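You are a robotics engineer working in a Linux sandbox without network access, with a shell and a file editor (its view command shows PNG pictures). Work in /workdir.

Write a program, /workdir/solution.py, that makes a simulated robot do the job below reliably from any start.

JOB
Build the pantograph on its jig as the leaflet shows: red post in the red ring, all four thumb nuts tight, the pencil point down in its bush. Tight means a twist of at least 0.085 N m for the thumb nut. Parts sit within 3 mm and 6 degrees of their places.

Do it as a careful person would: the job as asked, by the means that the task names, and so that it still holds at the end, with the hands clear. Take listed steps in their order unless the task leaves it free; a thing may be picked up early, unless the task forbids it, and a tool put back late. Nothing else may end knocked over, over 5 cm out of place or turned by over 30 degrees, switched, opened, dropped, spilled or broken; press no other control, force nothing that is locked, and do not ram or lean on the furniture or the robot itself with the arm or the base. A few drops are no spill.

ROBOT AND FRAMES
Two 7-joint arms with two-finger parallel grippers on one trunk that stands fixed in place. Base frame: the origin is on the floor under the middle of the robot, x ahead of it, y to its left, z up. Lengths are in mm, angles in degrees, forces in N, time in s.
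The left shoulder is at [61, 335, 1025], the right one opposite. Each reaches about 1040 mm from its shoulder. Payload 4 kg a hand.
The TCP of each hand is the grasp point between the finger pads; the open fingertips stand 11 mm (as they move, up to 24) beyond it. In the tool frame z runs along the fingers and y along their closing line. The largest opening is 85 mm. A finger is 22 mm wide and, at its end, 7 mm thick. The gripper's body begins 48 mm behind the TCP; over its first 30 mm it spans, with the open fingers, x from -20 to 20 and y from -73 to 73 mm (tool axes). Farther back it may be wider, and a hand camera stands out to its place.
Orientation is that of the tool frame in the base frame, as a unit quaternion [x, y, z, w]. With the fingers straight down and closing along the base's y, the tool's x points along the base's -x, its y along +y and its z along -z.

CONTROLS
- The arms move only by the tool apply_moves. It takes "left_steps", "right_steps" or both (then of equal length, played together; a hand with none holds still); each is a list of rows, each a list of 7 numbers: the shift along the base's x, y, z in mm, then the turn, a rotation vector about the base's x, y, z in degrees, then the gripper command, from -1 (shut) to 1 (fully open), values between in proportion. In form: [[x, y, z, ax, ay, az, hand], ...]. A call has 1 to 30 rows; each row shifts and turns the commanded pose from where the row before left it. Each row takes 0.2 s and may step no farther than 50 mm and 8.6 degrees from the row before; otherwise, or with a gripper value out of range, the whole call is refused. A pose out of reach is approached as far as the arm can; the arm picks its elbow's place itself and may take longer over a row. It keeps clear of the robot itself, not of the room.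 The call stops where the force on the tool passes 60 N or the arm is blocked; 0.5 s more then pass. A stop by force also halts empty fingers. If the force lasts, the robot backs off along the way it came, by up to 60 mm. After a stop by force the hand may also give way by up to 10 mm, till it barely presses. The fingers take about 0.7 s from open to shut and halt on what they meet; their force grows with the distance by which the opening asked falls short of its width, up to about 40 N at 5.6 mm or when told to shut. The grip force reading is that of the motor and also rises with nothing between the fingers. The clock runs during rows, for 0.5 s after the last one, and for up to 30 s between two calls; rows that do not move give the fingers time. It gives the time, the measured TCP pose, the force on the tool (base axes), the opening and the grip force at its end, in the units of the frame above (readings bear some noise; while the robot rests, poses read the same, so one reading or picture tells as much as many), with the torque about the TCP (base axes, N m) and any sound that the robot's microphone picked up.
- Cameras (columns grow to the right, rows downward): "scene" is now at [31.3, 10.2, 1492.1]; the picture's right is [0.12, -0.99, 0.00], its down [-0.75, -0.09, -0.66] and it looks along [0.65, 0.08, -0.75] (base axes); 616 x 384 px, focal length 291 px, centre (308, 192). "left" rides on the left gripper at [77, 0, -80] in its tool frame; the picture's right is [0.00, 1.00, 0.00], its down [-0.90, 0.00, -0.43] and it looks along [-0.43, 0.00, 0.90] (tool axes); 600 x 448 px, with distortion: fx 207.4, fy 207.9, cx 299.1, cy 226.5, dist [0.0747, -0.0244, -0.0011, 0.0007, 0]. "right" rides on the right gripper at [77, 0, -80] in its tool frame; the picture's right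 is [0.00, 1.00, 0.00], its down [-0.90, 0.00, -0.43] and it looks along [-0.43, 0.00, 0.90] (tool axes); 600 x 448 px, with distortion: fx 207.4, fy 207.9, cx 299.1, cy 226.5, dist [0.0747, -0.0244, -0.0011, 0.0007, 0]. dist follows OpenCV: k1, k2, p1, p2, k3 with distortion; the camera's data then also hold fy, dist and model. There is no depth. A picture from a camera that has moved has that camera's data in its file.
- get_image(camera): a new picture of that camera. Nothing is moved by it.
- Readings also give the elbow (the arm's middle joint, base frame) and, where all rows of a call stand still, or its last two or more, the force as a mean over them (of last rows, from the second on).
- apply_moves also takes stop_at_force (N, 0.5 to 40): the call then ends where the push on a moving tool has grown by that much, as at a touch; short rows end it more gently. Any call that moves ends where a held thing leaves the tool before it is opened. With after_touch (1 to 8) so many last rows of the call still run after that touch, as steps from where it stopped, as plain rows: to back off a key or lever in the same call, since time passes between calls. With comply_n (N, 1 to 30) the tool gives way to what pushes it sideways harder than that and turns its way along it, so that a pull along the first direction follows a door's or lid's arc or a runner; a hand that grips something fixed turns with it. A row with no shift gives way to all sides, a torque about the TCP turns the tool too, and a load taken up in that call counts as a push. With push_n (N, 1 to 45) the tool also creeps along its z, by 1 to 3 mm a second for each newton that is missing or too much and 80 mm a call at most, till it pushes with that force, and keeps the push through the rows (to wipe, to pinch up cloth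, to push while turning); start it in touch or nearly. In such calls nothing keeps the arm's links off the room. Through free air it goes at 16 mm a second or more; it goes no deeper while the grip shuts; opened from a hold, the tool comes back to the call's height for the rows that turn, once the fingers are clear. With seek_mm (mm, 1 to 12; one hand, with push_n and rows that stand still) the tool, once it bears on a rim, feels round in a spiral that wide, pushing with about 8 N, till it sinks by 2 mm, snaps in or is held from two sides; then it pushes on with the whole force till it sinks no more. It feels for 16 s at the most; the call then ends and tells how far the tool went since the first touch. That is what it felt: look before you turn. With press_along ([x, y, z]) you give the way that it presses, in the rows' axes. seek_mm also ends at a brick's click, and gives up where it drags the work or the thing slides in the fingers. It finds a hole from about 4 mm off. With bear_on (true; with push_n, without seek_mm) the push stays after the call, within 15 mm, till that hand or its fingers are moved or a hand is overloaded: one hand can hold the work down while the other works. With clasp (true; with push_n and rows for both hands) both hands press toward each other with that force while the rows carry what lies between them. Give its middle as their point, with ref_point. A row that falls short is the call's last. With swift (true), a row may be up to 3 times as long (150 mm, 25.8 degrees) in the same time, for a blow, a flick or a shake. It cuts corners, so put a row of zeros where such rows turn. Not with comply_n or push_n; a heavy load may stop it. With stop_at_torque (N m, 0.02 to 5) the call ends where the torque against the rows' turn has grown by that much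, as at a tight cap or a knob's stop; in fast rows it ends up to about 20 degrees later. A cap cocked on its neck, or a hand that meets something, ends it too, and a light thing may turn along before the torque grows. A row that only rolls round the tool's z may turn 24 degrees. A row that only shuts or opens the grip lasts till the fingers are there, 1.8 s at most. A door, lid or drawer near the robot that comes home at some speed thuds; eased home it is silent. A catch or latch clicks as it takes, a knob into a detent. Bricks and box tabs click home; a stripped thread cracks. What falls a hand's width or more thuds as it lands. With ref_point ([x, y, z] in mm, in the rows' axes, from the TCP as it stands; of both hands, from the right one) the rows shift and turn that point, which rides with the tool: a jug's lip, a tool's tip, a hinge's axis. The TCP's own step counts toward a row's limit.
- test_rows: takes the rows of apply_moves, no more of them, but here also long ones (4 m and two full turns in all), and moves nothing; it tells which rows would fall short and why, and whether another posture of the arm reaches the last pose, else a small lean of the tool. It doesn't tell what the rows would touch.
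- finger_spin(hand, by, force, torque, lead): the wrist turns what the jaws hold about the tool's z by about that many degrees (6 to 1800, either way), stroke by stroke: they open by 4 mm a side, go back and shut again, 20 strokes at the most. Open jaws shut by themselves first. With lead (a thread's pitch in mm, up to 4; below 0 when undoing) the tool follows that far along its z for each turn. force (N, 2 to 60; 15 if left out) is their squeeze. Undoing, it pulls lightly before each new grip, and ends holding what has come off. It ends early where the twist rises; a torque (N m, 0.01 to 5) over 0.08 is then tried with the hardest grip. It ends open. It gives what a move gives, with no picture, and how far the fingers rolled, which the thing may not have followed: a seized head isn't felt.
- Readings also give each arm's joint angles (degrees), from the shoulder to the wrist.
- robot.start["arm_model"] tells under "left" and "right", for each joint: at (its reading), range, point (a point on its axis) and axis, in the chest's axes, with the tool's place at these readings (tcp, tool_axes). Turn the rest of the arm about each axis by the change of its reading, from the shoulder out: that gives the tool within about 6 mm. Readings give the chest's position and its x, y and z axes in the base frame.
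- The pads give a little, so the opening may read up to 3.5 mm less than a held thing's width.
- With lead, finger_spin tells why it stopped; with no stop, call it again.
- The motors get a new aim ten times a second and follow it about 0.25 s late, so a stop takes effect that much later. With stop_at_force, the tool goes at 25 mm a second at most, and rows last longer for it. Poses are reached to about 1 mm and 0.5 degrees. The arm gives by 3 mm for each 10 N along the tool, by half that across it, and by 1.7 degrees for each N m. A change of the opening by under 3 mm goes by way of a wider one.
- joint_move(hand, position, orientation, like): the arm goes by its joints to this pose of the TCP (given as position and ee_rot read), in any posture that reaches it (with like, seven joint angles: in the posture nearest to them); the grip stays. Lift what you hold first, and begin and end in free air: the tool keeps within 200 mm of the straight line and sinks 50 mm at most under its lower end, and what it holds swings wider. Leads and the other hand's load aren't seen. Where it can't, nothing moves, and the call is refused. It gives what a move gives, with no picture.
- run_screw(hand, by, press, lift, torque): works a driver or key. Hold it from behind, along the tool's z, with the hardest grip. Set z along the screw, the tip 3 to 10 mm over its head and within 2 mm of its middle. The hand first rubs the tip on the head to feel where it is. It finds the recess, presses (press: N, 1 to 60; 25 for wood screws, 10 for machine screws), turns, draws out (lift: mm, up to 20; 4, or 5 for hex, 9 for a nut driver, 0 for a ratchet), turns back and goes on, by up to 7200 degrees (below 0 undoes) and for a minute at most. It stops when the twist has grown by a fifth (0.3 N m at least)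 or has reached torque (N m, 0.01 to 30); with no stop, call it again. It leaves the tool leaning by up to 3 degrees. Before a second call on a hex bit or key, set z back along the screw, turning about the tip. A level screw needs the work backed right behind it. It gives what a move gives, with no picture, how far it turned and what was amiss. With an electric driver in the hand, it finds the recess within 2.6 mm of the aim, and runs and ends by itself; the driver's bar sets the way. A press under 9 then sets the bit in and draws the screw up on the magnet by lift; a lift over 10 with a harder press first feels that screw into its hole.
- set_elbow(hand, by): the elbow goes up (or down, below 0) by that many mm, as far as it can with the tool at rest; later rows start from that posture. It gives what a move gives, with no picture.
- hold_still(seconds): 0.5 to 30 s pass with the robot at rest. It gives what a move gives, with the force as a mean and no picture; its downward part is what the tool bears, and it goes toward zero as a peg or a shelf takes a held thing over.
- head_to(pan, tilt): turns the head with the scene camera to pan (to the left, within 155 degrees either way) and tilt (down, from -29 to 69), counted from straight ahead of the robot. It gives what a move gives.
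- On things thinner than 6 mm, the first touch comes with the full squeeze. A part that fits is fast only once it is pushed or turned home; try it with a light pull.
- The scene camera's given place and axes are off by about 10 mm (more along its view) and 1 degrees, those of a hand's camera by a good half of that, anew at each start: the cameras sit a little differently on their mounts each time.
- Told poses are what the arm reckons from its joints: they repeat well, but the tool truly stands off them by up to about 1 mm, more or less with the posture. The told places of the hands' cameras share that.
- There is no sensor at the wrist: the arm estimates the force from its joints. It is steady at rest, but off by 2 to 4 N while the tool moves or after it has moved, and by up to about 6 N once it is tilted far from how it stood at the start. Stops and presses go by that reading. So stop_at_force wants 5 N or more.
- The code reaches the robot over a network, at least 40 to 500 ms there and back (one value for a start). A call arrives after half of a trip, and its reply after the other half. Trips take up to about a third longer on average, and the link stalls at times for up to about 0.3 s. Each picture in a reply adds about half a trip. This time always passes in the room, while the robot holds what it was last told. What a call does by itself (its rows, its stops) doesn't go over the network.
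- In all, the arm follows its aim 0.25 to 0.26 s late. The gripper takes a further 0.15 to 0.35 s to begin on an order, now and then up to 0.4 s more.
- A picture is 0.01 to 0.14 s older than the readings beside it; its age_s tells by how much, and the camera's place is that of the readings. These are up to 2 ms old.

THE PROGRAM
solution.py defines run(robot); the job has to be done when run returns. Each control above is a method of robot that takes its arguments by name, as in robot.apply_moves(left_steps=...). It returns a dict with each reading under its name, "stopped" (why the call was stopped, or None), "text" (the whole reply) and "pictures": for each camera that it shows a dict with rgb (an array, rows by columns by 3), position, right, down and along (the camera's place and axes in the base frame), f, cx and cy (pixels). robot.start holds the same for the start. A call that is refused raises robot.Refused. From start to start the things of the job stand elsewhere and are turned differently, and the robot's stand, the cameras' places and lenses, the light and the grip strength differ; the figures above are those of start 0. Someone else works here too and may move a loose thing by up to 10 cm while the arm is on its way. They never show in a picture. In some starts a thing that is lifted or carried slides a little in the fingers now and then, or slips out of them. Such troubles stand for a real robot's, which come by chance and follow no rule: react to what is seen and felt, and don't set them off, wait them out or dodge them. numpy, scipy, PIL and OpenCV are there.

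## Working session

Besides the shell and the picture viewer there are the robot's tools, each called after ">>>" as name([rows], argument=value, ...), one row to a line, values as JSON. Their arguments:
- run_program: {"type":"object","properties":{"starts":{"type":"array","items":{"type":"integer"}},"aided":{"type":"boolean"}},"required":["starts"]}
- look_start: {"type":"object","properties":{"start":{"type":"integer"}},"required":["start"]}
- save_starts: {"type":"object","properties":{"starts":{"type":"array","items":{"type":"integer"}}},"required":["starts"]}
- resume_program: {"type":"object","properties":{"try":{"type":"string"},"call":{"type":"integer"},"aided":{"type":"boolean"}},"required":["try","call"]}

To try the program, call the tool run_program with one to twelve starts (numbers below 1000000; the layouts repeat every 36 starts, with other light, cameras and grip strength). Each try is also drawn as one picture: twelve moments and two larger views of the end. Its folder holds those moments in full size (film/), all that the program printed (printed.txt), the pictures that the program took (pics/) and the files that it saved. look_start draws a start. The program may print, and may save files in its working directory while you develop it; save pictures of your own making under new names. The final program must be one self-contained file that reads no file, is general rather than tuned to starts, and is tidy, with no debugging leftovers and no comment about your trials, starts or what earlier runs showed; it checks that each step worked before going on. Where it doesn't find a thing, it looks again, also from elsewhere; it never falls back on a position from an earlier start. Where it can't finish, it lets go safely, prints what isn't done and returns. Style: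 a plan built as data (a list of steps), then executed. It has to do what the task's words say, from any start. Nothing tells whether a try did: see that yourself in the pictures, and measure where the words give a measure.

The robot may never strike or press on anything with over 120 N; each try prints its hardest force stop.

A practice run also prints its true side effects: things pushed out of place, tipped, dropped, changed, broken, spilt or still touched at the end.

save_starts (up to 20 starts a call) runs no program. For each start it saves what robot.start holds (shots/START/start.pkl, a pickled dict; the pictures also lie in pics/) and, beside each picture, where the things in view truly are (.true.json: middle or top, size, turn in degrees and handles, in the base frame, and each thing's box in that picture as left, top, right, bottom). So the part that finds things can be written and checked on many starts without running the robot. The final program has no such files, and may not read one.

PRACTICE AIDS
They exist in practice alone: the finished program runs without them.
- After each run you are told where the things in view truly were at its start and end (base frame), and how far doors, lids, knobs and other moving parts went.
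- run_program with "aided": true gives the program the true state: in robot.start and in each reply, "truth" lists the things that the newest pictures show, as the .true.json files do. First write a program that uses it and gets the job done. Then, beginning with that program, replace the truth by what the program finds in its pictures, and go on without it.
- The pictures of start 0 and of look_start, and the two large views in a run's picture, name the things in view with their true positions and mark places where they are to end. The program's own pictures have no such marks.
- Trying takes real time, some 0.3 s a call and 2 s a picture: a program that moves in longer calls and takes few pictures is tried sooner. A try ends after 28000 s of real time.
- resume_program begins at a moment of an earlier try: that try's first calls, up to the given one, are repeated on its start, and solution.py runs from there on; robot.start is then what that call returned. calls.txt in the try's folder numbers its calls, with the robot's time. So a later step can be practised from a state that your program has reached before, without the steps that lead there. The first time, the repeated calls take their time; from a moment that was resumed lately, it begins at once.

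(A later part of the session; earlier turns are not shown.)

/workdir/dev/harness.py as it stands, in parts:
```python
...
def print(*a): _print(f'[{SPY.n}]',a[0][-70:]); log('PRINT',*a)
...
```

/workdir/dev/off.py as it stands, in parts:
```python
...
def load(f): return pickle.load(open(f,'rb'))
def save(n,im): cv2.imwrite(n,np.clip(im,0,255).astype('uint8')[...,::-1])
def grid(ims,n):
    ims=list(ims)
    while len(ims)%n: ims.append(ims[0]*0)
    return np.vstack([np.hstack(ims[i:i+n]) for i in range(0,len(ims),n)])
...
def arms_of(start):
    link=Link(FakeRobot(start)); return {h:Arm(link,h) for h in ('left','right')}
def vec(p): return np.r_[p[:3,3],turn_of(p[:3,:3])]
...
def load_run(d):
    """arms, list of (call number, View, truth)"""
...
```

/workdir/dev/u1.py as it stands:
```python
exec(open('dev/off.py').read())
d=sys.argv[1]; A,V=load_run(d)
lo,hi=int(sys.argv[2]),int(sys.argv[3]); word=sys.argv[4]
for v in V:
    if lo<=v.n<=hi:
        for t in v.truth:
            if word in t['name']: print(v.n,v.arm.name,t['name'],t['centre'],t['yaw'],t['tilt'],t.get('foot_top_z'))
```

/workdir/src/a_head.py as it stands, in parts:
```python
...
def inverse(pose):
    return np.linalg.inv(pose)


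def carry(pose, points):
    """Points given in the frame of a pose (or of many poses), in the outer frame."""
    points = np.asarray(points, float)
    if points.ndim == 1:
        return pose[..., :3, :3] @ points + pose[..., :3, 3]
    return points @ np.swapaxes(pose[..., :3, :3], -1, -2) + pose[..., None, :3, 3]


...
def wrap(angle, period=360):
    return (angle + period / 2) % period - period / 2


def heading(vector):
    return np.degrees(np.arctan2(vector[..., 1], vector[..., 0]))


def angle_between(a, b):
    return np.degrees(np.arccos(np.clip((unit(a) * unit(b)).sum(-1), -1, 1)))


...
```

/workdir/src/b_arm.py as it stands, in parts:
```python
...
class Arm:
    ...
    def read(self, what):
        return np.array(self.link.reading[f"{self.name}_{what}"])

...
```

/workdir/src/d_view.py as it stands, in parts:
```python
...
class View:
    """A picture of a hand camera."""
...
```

View /workdir/runs/017_start51/film.png

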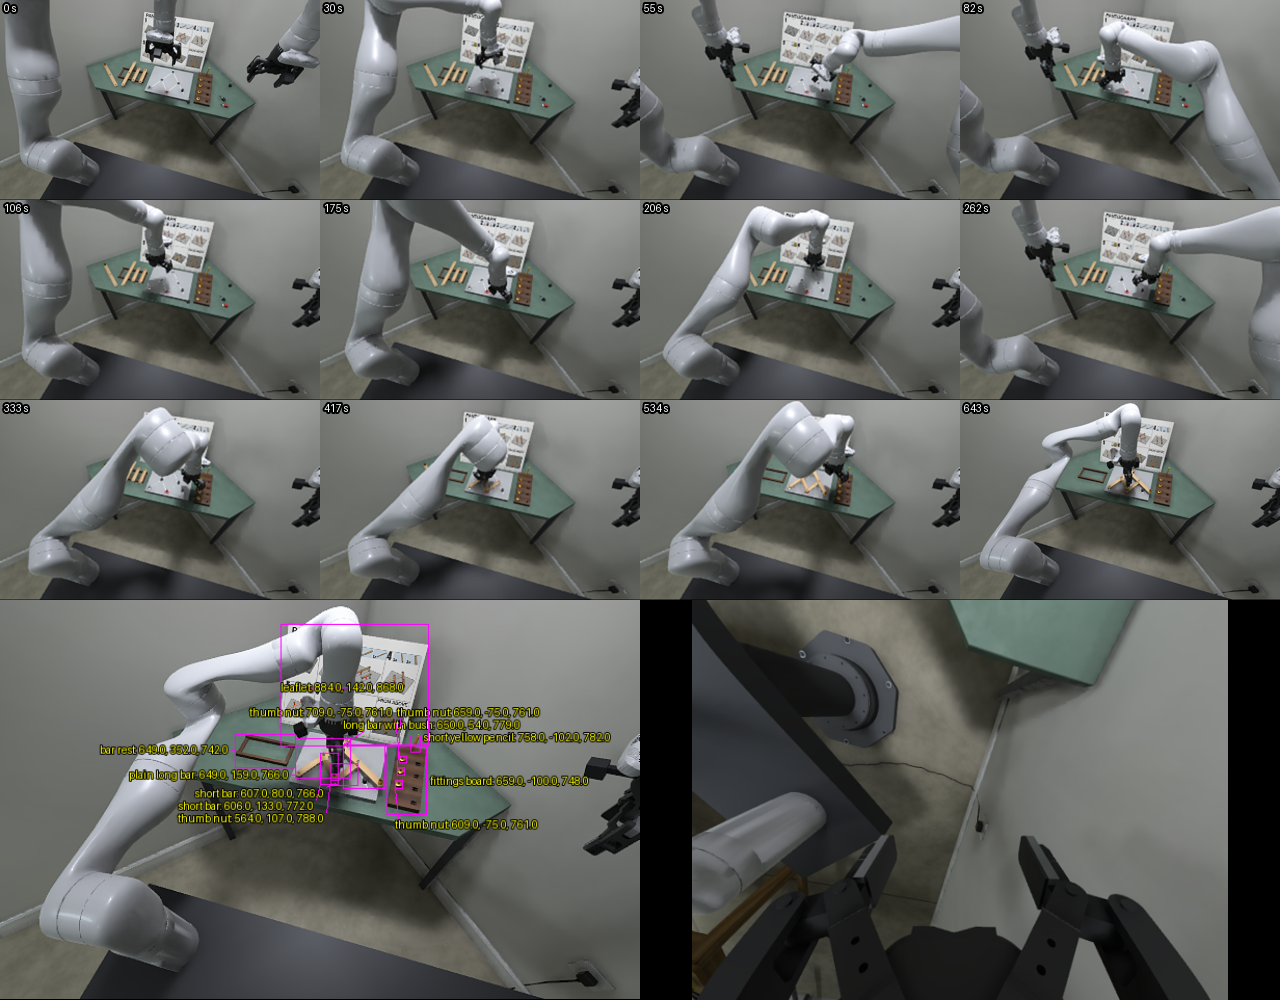

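```bash
cd /workdir; python3 dev/u1.py runs/017_start51 255 273 "" | grep -v "leaflet\|rest\|board\|pencil" | grep "^255\|^261\|^271" | sort -k3,4 -s | cut -c1-120; cat > dev/v3.py <<'E'
exec(open('dev/off.py').read())
d='runs/017_start51'
A,V=load_run(d); r=load(d+'/rec.pkl')
save('m.png',grid([v.rgb for v in V if v.n in (246,261,271,273)],2))
print(np.array(r['rec'][265][1]['right_steps']))
E
python3 dev/v3.py
```

```text
255 right black post [649.0, 53.0, 762.0] 180.0 0 [739.0, 784.0]
255 right black post [649.0, 159.0, 762.0] -180.0 0 [739.0, 784.0]
255 right black post [733.0, 107.0, 762.0] 0.0 0 [739.0, 784.0]
261 right black post [649.0, 53.0, 762.0] 180.0 0 [739.0, 784.0]
261 right black post [649.0, 159.0, 762.0] -180.0 0 [739.0, 784.0]
261 right black post [733.0, 107.0, 762.0] 0.0 0 [739.0, 784.0]
271 right black post [649.0, 54.0, 762.0] -180.0 0 [739.0, 784.0]
271 right black post [649.0, 160.0, 762.0] -180.0 0 [739.0, 784.0]
271 right black post [734.0, 106.0, 762.0] 0.0 0 [739.0, 784.0]
255 right long bar with bush [648.0, 53.0, 779.0] -148.0 0 [769.0, 789.0]
261 right long bar with bush [648.0, 53.0, 779.0] -148.0 0 [769.0, 789.0]
271 right long bar with bush [650.0, 54.0, 779.0] -130.0 0 [769.0, 789.0]
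255 right plain long bar [648.0, 159.0, 766.0] 148.0 0 [763.0, 769.0]
261 right plain long bar [648.0, 159.0, 766.0] 148.0 0 [763.0, 769.0]
271 right plain long bar [649.0, 159.0, 766.0] 148.0 0 [763.0, 769.0]
255 right red tracer post [564.0, 106.0, 762.0] -180.0 0 [739.0, 784.0]
261 right red tracer post [564.0, 106.0, 762.0] -180.0 0 [739.0, 784.0]
271 right red tracer post [564.0, 106.0, 762.0] 180.0 0 [739.0, 784.0]
255 right short bar [606.0, 79.0, 766.0] 148.0 0 [763.0, 769.0]
255 right short bar [606.0, 132.0, 772.0] -148.0 0 [769.0, 775.0]
261 right short bar [606.0, 79.0, 766.0] 148.0 0 [763.0, 769.0]
261 right short bar [606.0, 132.0, 772.0] -148.0 0 [769.0, 775.0]
271 right short bar [607.0, 80.0, 766.0] 148.0 0 [763.0, 769.0]
271 right short bar [607.0, 133.0, 772.0] -148.0 0 [769.0, 775.0]
255 right thumb nut [559.0, -75.0, 761.0] -90.0 0 [755.0, 767.0]
255 right thumb nut [609.0, -75.0, 761.0] -90.0 0 [755.0, 767.0]
255 right thumb nut [659.0, -75.0, 761.0] -90.0 0 [755.0, 767.0]
255 right thumb nut [709.0, -75.0, 761.0] -90.0 0 [755.0, 767.0]
261 right thumb nut [565.0, 107.0, 798.0] -91.0 0 [792.0, 804.0]
261 right thumb nut [609.0, -75.0, 761.0] -90.0 0 [755.0, 767.0]
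261 right thumb nut [659.0, -75.0, 761.0] -90.0 0 [755.0, 767.0]
261 right thumb nut [709.0, -75.0, 761.0] -90.0 0 [755.0, 767.0]
271 right thumb nut [564.0, 106.0, 788.0] -89.0 0 [782.0, 794.0]
271 right thumb nut [609.0, -75.0, 761.0] -90.0 0 [755.0, 767.0]
271 right thumb nut [659.0, -75.0, 761.0] -90.0 0 [755.0, 767.0]
271 right thumb nut [709.0, -75.0, 761.0] -90.0 0 [755.0, 767.0]
[[  0.    0.    9.7   0.   -0.   -0.   -1. ]
 [  0.    0.    0.    0.   -0.   -0.   -1. ]
 [ 14.1 -16.4   0.   -0.1  -0.    7.6  -1. ]
 [ 14.  -16.5   0.   -0.1  -0.1   7.5  -1. ]
 [ 14.1 -16.4   0.   -0.1   0.    7.6  -1. ]
 [ 14.1 -16.4  -4.   -0.1  -0.    7.5  -1. ]
 [ 14.1 -16.4  -4.1  -0.1  -0.    7.6  -1. ]
 [ 14.  -16.5  -6.9  -0.1   0.    7.5  -1. ]
 [  0.    0.   -0.   -0.    0.    0.   -1. ]
 [  0.    0.   -9.5  -0.    0.    0.   -1. ]
 [  0.    0.   -9.5  -0.    0.    0.   -1. ]
 [  0.    0.   -0.   -0.    0.    0.   -1. ]
 [  0.    0.   -0.   -0.    0.    0.   -1. ]]
```

View /workdir/m.png

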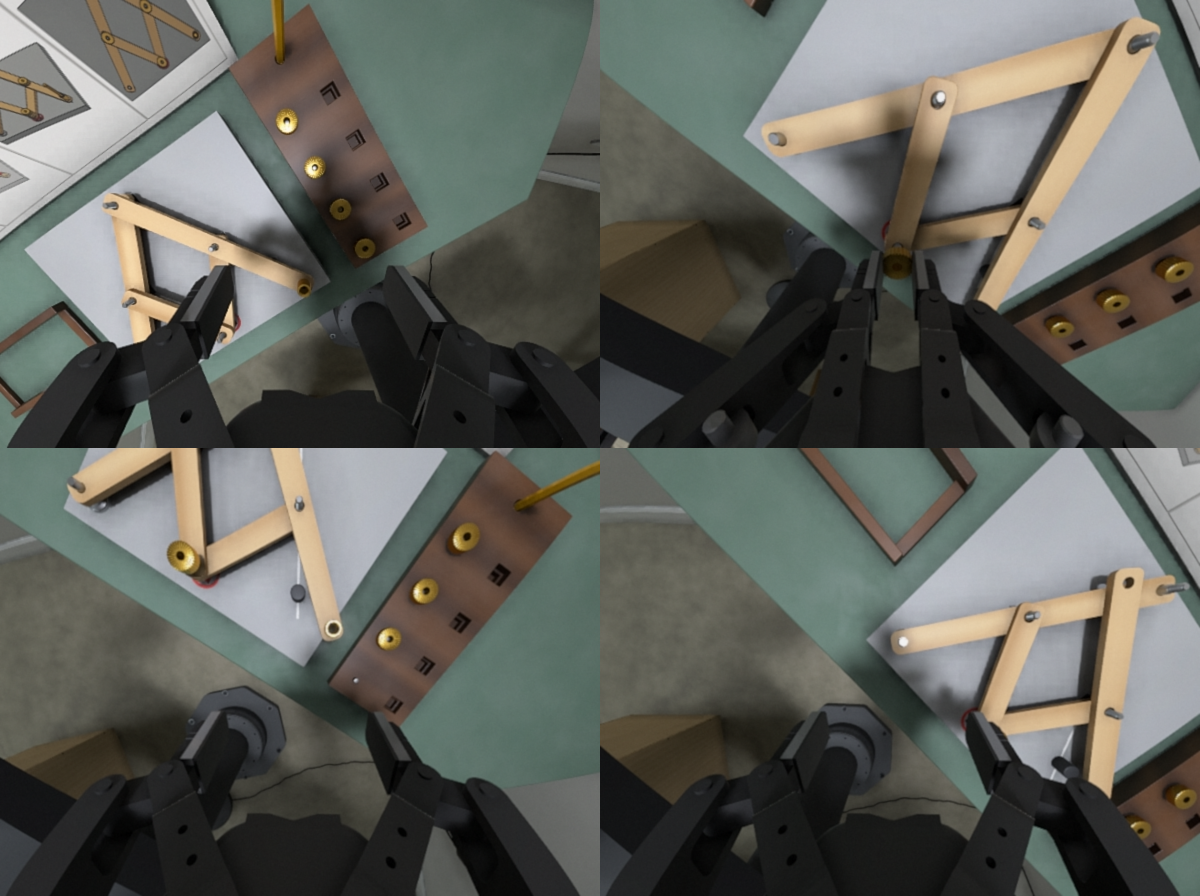

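```bash
cd /workdir; cat dev/slips.py; python3 dev/slips.py runs/017_start{39,40,44,45,51,52,53,59} 2>&1 | cut -c1-150
```

```text
"""deviation of the held thing (truth) from where the program thinks it is, at the hover picture of each put"""
exec(open('dev/off.py').read())
for d in sys.argv[1:]:
    A,V=load_run(d); r=load(d+'/rec.pkl'); out=[]
    for n,k,o in r['notes']:
        if k!='put': continue
        v=next((v for v in V if v.n>n),None)
        if v is None or v.n>n+5 or not v.truth: out.append(f'{n}:-'); continue
        S=globals()[o['shape']]; P=v.arm.origin@v.tool@inverse(o['hold']); c=carry(P,S.middle)
        word={'RED_POST':'red','BLACK_POST':'black','NUT':'nut','PENCIL':'pencil'}.get(o['shape'],' bar')
        T=[t for t in v.truth if word in t['name']]
        if not T: out.append(f'{n}:{o["shape"][:5]} unseen'); continue
        t=min(T,key=lambda t:np.linalg.norm(t['centre']-c)); e=t['centre']-c
        out.append(f'{n}:{o["shape"][:5]} {e[0]:.1f},{e[1]:.1f},{e[2]:.1f} t{t["tilt"]}')
    print(d,' | '.join(out))
runs/017_start39 72:RED_P 1.2,1.1,0.4 t90 | 85:RED_P 0.3,0.3,-2.7 t1 | 106:BLACK -1.0,1.1,0.1 t0 | 122:BLACK -1.5,0.9,0.8 t0 | 316:BLACK -0.3,1.0,3.5 
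runs/017_start40 66:RED_P 0.9,1.5,1.5 t90 | 78:RED_P 0.5,1.5,1.1 t1 | 99:BLACK 0.9,0.1,1.3 t0 | 115:BLACK 0.0,0.1,1.5 t1 | 135:BLACK 1.6,0.8,1.1 t0 | 
runs/017_start44 72:RED_P -0.4,-0.1,-0.5 t0 | 94:BLACK 1.1,-0.1,-0.9 t7 | 111:BLACK -2.8,0.6,-0.4 t1 | 131:BLACK 1.0,3.1,6.5 t0 | 144:BLACK -0.3,0.6,0
runs/017_start45 66:RED_P 12.1,8.8,8.0 t57 | 109:RED_P -1.2,-0.9,-1.4 t0 | 130:BLACK -0.8,0.0,-0.6 t0 | 147:BLACK 1.3,-0.8,1.1 t0 | 167:BLACK 2.3,-1.2
runs/017_start51 65:RED_P 0.2,-0.8,-0.1 t0 | 85:BLACK 0.1,-0.4,0.2 t0 | 103:BLACK -0.7,-1.1,0.0 t1 | 123:BLACK 1.3,-1.1,0.3 t90 | 136:BLACK -0.4,-1.3,
runs/017_start52 66:RED_P 0.8,-0.9,0.4 t90 | 79:RED_P -0.5,-0.9,-1.9 t1 | 99:BLACK -2.3,-0.6,0.5 t8 | 117:BLACK 0.5,-0.9,0.4 t0 | 137:BLACK 0.5,-0.1,-
runs/017_start53 66:RED_P -1.0,0.6,0.0 t88 | 79:RED_P -2.1,1.1,-2.0 t91 | 92:RED_P 0.7,-0.5,-0.2 t0 | 113:BLACK 0.0,-0.6,-1.2 t0 | 131:BLACK 0.4,-1.1,
runs/017_start59 73:RED_P -0.3,2.0,-0.1 t90 | 85:RED_P -0.7,0.3,-1.0 t0 | 106:BLACK -0.4,-0.8,0.1 t1 | 123:BLACK 0.3,-0.1,-2.0 t0 | 144:BLACK 0.5,0.2,
```

```bash
cd /workdir; cat > dev/slips.py <<'E'
"""deviation of the held thing (truth) from where the program thinks it is, at the hover picture of each put; tool frame"""
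exec(open('dev/off.py').read())
for d in sys.argv[1:]:
    A,V=load_run(d); r=load(d+'/rec.pkl'); out=[]
    for n,k,o in r['notes']:
        if k!='put': continue
        v=next((v for v in V if v.n>n),None)
        if v is None or v.n>n+7 or not v.truth: continue
        S=globals()[o['shape']]; W=v.arm.origin@v.tool; P=W@inverse(o['hold']); c=carry(P,S.middle)
        word={'RED_POST':'red','BLACK_POST':'black','NUT':'nut','PENCIL':'pencil'}.get(o['shape'],' bar')
        T=[t for t in v.truth if word in t['name']]
        if not T: continue
        t=min(T,key=lambda t:np.linalg.norm(t['centre']-c)); e=(t['centre']-c)
        dt=t['tilt']-angle_between(P[:3,2],Z); dy=wrap(t['yaw']-heading(P[:3,0]),90) if 'BAR' in o['shape'] else 0
        if np.linalg.norm(e)>2.2 or abs(dt)>2.5 or abs(dy)>1.5: out.append(f'\n    {v.n}:{o["shape"]} base {e.round(1)} tool {(e@W[:3,:3]).round(1)} dtilt {dt:.0f} dyaw {dy:.0f} lean {angle_between(W[:3,2],-Z):.0f} final {o["final"]} w {v.gap}')
    print(d,*out)
E
python3 dev/slips.py runs/017_start{39,40,44,45,51,52,53,59} runs/016_start* 2>&1 | cut -c1-150
```

```text
runs/017_start39 
    87:RED_POST base [ 0.3  0.3 -2.7] tool [-2.1 -0.3  1.7] dtilt 1 dyaw 0 lean 45 final True w 13.9 
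    318:BLACK_POST base [-0.3  1.   3.5] tool [-1.5  1.  -3.2] dtilt 4 dyaw 0 lean 30 final True w 14.5 
    391:BUSH_BAR base [-1.6 -1.  -1.3] tool [-1.9  0.   1.3] dtilt -0 dyaw 0 lean 0 final True w 20.1
runs/017_start40 
    68:RED_POST base [0.9 1.5 1.5] tool [-0.2  1.6 -1.6] dtilt -0 dyaw 0 lean 30 final False w 21.6 
    158:LONG_BAR base [-0.1  0.5 -2.2] tool [-0.3 -0.4  2.3] dtilt 3 dyaw -0 lean 0 final True w 20.4
runs/017_start44 
    96:BLACK_POST base [ 1.1 -0.1 -0.9] tool [0.7 0.1 1.2] dtilt 7 dyaw 0 lean 23 final True w 14.5 
    113:BLACK_POST base [-2.8  0.6 -0.4] tool [ 2.8  0.6 -0.3] dtilt 1 dyaw 0 lean 15 final True w 13.9 
    133:BLACK_POST base [1.  3.1 6.5] tool [ 3.2 -0.7 -6.5] dtilt -0 dyaw 0 lean 0 final False w 7.1 
    166:LONG_BAR base [-1.6  1.8 -1.5] tool [-2.3 -0.7  1.5] dtilt -0 dyaw 0 lean 0 final True w 20.4 
    182:SHORT_BAR base [-0.8  1.7 -2. ] tool [-1.5 -1.   2. ] dtilt -0 dyaw -0 lean 0 final True w 20.1 
    202:SHORT_BAR base [-1.7  0.4 -1.7] tool [-1.2 -1.2  1.7] dtilt -0 dyaw 0 lean 0 final True w 20.1 
    218:BUSH_BAR base [-2.1 -0.3 -1.4] tool [-1.9 -0.8  1.4] dtilt -0 dyaw -0 lean 0 final True w 20.1
runs/017_start45 
    68:RED_POST base [12.1  8.8  8. ] tool [14.2  4.7 -7.9] dtilt -33 dyaw 0 lean 0 final False w 14.3 
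    169:BLACK_POST base [ 2.3 -1.2  0.1] tool [2.3 1.2 0.2] dtilt -0 dyaw 0 lean 7 final True w 14.1 
    226:SHORT_BAR base [-2.1 -1.  -1.3] tool [-2.3 -0.3  1.3] dtilt -0 dyaw 0 lean 0 final True w 20.0 
    242:BUSH_BAR base [-2.  -1.5 -2.6] tool [-2.5  0.2  2.6] dtilt -0 dyaw -0 lean 0 final True w 20.0 
    263:NUT base [ 2.3 -0.5  0.7] tool [ 1.2  2.  -0.7] dtilt 1 dyaw 0 lean 0 final True w 20.9
runs/017_start51 
    261:NUT base [2.3 0.3 0.1] tool [ 1.8  1.5 -0.1] dtilt -0 dyaw 0 lean 0 final True w 20.4 
    271:NUT base [ 88.3 -46.4 -74.5] tool [27.8 87.7 84. ] dtilt -15 dyaw 0 lean 15 final False w 85.2
runs/017_start52 
    101:BLACK_POST base [-2.3 -0.6  0.5] tool [-2.1  0.6 -1.1] dtilt 8 dyaw 0 lean 15 final True w 14.9
runs/017_start53 
    81:RED_POST base [-2.1  1.1 -2. ] tool [-2.   1.3  2. ] dtilt 1 dyaw 0 lean 0 final False w 13.9 
    174:LONG_BAR base [-2.2  0.7 -1.3] tool [-2.3  0.6  1.3] dtilt -0 dyaw -0 lean 0 final True w 20.4 
    190:SHORT_BAR base [-2.3  0.5 -1.3] tool [-2.2  0.7  1.3] dtilt -0 dyaw -0 lean 0 final True w 19.9 
    210:SHORT_BAR base [-1.9 -0.8 -1.8] tool [-2.  -0.3  1.8] dtilt -0 dyaw 0 lean 0 final True w 19.9 
    226:BUSH_BAR base [-2.4 -1.2 -1.5] tool [-2.6 -0.2  1.5] dtilt -0 dyaw 0 lean 0 final True w 19.9
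runs/017_start59 
    240:NUT base [ 1.6  2.1 -0.9] tool [ 2.6 -0.3  0.9] dtilt -0 dyaw 0 lean 0 final True w 20.5
runs/016_start0 
    77:RED_POST base [-0.1  0.9 -2.5] tool [-2.4  0.1  1.2] dtilt -0 dyaw 0 lean 45 final True w 13.9
runs/016_start12
runs/016_start17 
    305:SHORT_BAR base [ 0.  -0.  -1.7] tool [0.  0.  1.7] dtilt 9 dyaw 1 lean 0 final True w 20.3 
    350:SHORT_BAR base [ 0.6 -0.1 -2. ] tool [ 0.5 -0.2  2. ] dtilt 5 dyaw 0 lean 0 final True w 19.9 
    355:SHORT_BAR base [-0.2  0.2 -2.1] tool [-0.2 -0.2  2.1] dtilt 3 dyaw -0 lean 1 final False w 19.9 
    528:SHORT_BAR base [-0.4  0.6 -1.8] tool [-0.7 -0.3  1.8] dtilt 3 dyaw -0 lean 1 final True w 19.9
runs/016_start23
runs/016_start4
runs/016_start9 
    70:RED_POST base [-1.  -0.5  0.1] tool [ 0.5 -0.9 -0.3] dtilt 6 dyaw 0 lean 22 final False w 14.0 
    82:RED_POST base [ 0.  -0.5 -2.6] tool [-2.2 -0.   1.5] dtilt -0 dyaw 0 lean 45 final True w 14.0
```

```bash
cd /workdir; cat > dev/v3.py <<'E'
exec(open('dev/off.py').read())
d='runs/017_start51'
A,V=load_run(d); r=load(d+'/rec.pkl')
for n in range(254,266):
    k,kw,L=r['rec'][n-1]
    if k=='get_image':
        v=[v for v in V if v.n==n][0]; print(n,'pic',(v.arm.origin@v.tool)[:3,3],L['pictures']['right'].get('age_s'))
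    else: print(n,L['right_position'],np.array(kw['right_steps']).sum(0)[:3],len(kw['right_steps']),L['right_gripper_width'])
o=[x for x in r['notes'] if x[1]=='put'][-2][2]; print(o['hold'],o['end'],NUT.middle,A['right'].origin[:3,3])
E
python3 dev/v3.py
```

```text
254 [558.3, -74.4, 830.0] [ 157.3  325.7 -173.6] 16 33.6
255 pic [556.98 -75.8  826.72] 0.084
256 [558.7, -75.7, 830.6] [-0.2 -0.5  0. ] 1 33.6
257 [558.3, -75.6, 807.8] [  0.    0.  -23.1] 4 33.6
258 [557.9, -75.3, 785.0] [  0.   0. -22.] 6 33.6
259 [558.1, -75.3, 785.4] [0. 0. 0.] 1 20.4
260 [563.8, 107.7, 822.1] [  5.4 182.7  36.4] 13 20.4
261 pic [562.66 106.72 818.46] 0.104
262 [563.3, 107.4, 821.9] [-0.2  0.2 -0.3] 2 20.4
263 [563.1, 107.6, 812.1] [  0.    0.  -13.5] 7 20.4
264 [563.0, 105.7, 810.7] [0. 0. 0.] 2 20.4
265 [562.9, 105.7, 810.7] [0. 0. 0.] 1 20.4
[[ 0.71  0.71 -0.    0.  ]
 [ 0.71 -0.71 -0.    0.  ]
 [-0.    0.   -1.   26.6 ]
 [ 0.    0.    0.    1.  ]] [[ 1.  0.  0.  0.]
 [ 0.  1. -0.  0.]
 [-0. -0.  1. 29.]
 [ 0.  0.  0.  1.]] [0. 0. 6.] [562.29 107.17 752.8 ]
```

```bash
cd /workdir; cat > dev/v6.py <<'E'
exec(open('dev/off.py').read())
for d in sorted(glob.glob('runs/017_start*'))[:8]+['runs/016_start0','runs/016_start4','runs/016_start17']:
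    A,V=load_run(d); r=load(d+'/rec.pkl'); B=arms_of(r['start'])
    for h in A:
        v0=View(B[h],r['start']['pictures'][h]); m0=inverse(B[h].pose)@v0.tool
        ms=np.array([vec(inverse(v.reading_tool)@v.tool) for v in V if v.arm is A[h]]).reshape(-1,6)
        if len(ms): print(d[-7:],h[0],'start',vec(m0),'mean-start',ms.mean(0)-vec(m0),'sd',ms.std(0)[[0,2,3]],'true cam',vec(inverse(CAMERA)@m0@CAMERA@A[h].camera_error))
E
python3 dev/v6.py
```

```text
start39 l start [-0.57 -0.22  0.23  0.06  0.02  0.1 ] mean-start [ 0.96 -0.03 -0.09 -0.1  -0.01  0.01] sd [0.23 0.17 0.06] true cam [-7.62  0.08 -5.35 -0.23  0.1   0.32]
start39 r start [ 0.11  0.06  0.01 -0.03  0.05  0.06] mean-start [-0.12 -0.41  0.12  0.   -0.04  0.04] sd [0.2  0.17 0.05] true cam [ 1.66 -7.74 -1.48  0.17  0.05  0.09]
start40 l start [0.23 0.55 0.13 0.05 0.02 0.03] mean-start [-0.67 -0.97 -0.24 -0.07 -0.03 -0.03] sd [0.43 0.17 0.05] true cam [ 5.46 -2.36  0.78 -0.7  -0.26 -0.06]
start40 r start [ 0.11 -0.03  0.3   0.03  0.04 -0.04] mean-start [-0.49  0.03 -0.25 -0.02 -0.05  0.05] sd [0.25 0.21 0.05] true cam [ 1.61  0.43 -4.09  0.56 -0.08 -0.07]
start42 l start [ 3.21  0.53  1.31 -0.04  0.01 -0.05] mean-start [-0.63 -0.65 -0.07  0.03 -0.    0.06] sd [0.38 0.11 0.02] true cam [ 4.15  6.46  9.6  -0.29  0.06 -0.16]
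start44 l start [-0.25 -0.49 -0.14  0.06 -0.14  0.04] mean-start [ 0.48  0.98  0.32 -0.04  0.29 -0.03] sd [0.38 0.19 0.08] true cam [-5.25  2.82 -1.01  0.3  -0.76  0.04]
start44 r start [-0.55  0.04  0.06  0.08 -0.18  0.01] mean-start [ 0.75  0.26  0.24 -0.16  0.28 -0.04] sd [0.37 0.23 0.09] true cam [-1.42 -1.26 -3.04  0.27  0.31  0.65]
start45 l start [-0.71  0.46  0.19  0.01  0.11 -0.05] mean-start [ 0.93 -0.73 -0.17  0.01 -0.16  0.02] sd [0.26 0.2  0.05] true cam [-4.03 -1.35  0.55 -0.33  0.33 -0.  ]
start45 r start [-0.02  0.56  0.37 -0.04  0.08 -0.08] mean-start [-0.11 -0.8  -0.32  0.1  -0.12  0.08] sd [0.21 0.15 0.05] true cam [ 1.88 -0.46  5.58  0.07  0.16 -0.17]
start48 l start [-0.42 -0.25 -0.22  0.1  -0.01 -0.03] mean-start [ 0.66  0.32  0.41 -0.08  0.06 -0.07] sd [0.54 0.15 0.06] true cam [ 0.85  2.11  6.99  0.68 -0.34  0.63]
start51 l start [-0.27  0.55  0.23 -0.04  0.1  -0.04] mean-start [ 0.41 -0.87 -0.24  0.05 -0.12  0.03] sd [0.36 0.19 0.06] true cam [-5.21  1.71 -2.37 -0.03  0.28 -0.15]
start51 r start [-1.37  0.06  3.72 -0.11  0.09 -0.01] mean-start [-0.34 -0.29 -0.12  0.15 -0.07 -0.  ] sd [0.26 0.17 0.06] true cam [  1.98   0.42 -14.34   0.11  -0.42  -0.33]
start52 l start [-0.59  0.41 -0.09 -0.04  0.01  0.11] mean-start [ 0.63 -1.24  0.15  0.05  0.01  0.05] sd [0.39 0.25 0.05] true cam [-0.57  2.54  4.46 -0.21  0.22 -0.14]
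start52 r start [ 0.07 -0.22 -0.13  0.01 -0.02  0.12] mean-start [-0.26 -0.14  0.17 -0.02  0.06  0.03] sd [0.21 0.21 0.04] true cam [ 2.78 -1.27 -9.41  0.02  0.09  0.19]
_start0 l start [-0.57 -0.4   0.12 -0.01  0.09  0.01] mean-start [ 0.9   0.51 -0.    0.02 -0.12  0.02] sd [0.34 0.21 0.05] true cam [-5.42  2.58  2.21 -0.57 -0.1  -0.72]
_start0 r start [ 0.04  0.53  0.44 -0.03  0.03  0.01] mean-start [ 0.05 -0.76 -0.29  0.05 -0.06  0.04] sd [0.23 0.18 0.05] true cam [-3.42 -0.37  3.22  0.19 -0.08  0.39]
_start4 l start [ 0.53  0.8   0.22 -0.04  0.09 -0.11] mean-start [-1.12 -1.16 -0.46  0.06 -0.1   0.05] sd [0.34 0.14 0.05] true cam [ 3.19 -0.56  9.15  0.38  0.62  0.3 ]
_start4 r start [ 0.21  0.13  0.1   0.02  0.08 -0.08] mean-start [-0.57  0.01 -0.17  0.02 -0.1   0.03] sd [0.22 0.17 0.05] true cam [-4.6  -3.14 -7.92 -0.19 -0.17  0.31]
start17 l start [ 0.9   0.53  0.09 -0.01  0.14  0.06] mean-start [-1.63 -0.88 -0.34 -0.02 -0.2  -0.  ] sd [0.24 0.18 0.06] true cam [-1.7  -0.5  -6.22  0.21 -0.04  0.26]
start17 r start [ 0.26 -0.43  0.15 -0.03  0.15  0.05] mean-start [-0.68  0.52 -0.22  0.05 -0.21  0.02] sd [0.22 0.17 0.06] true cam [ 2.34  1.    5.1  -0.22 -0.06 -0.  ]
```

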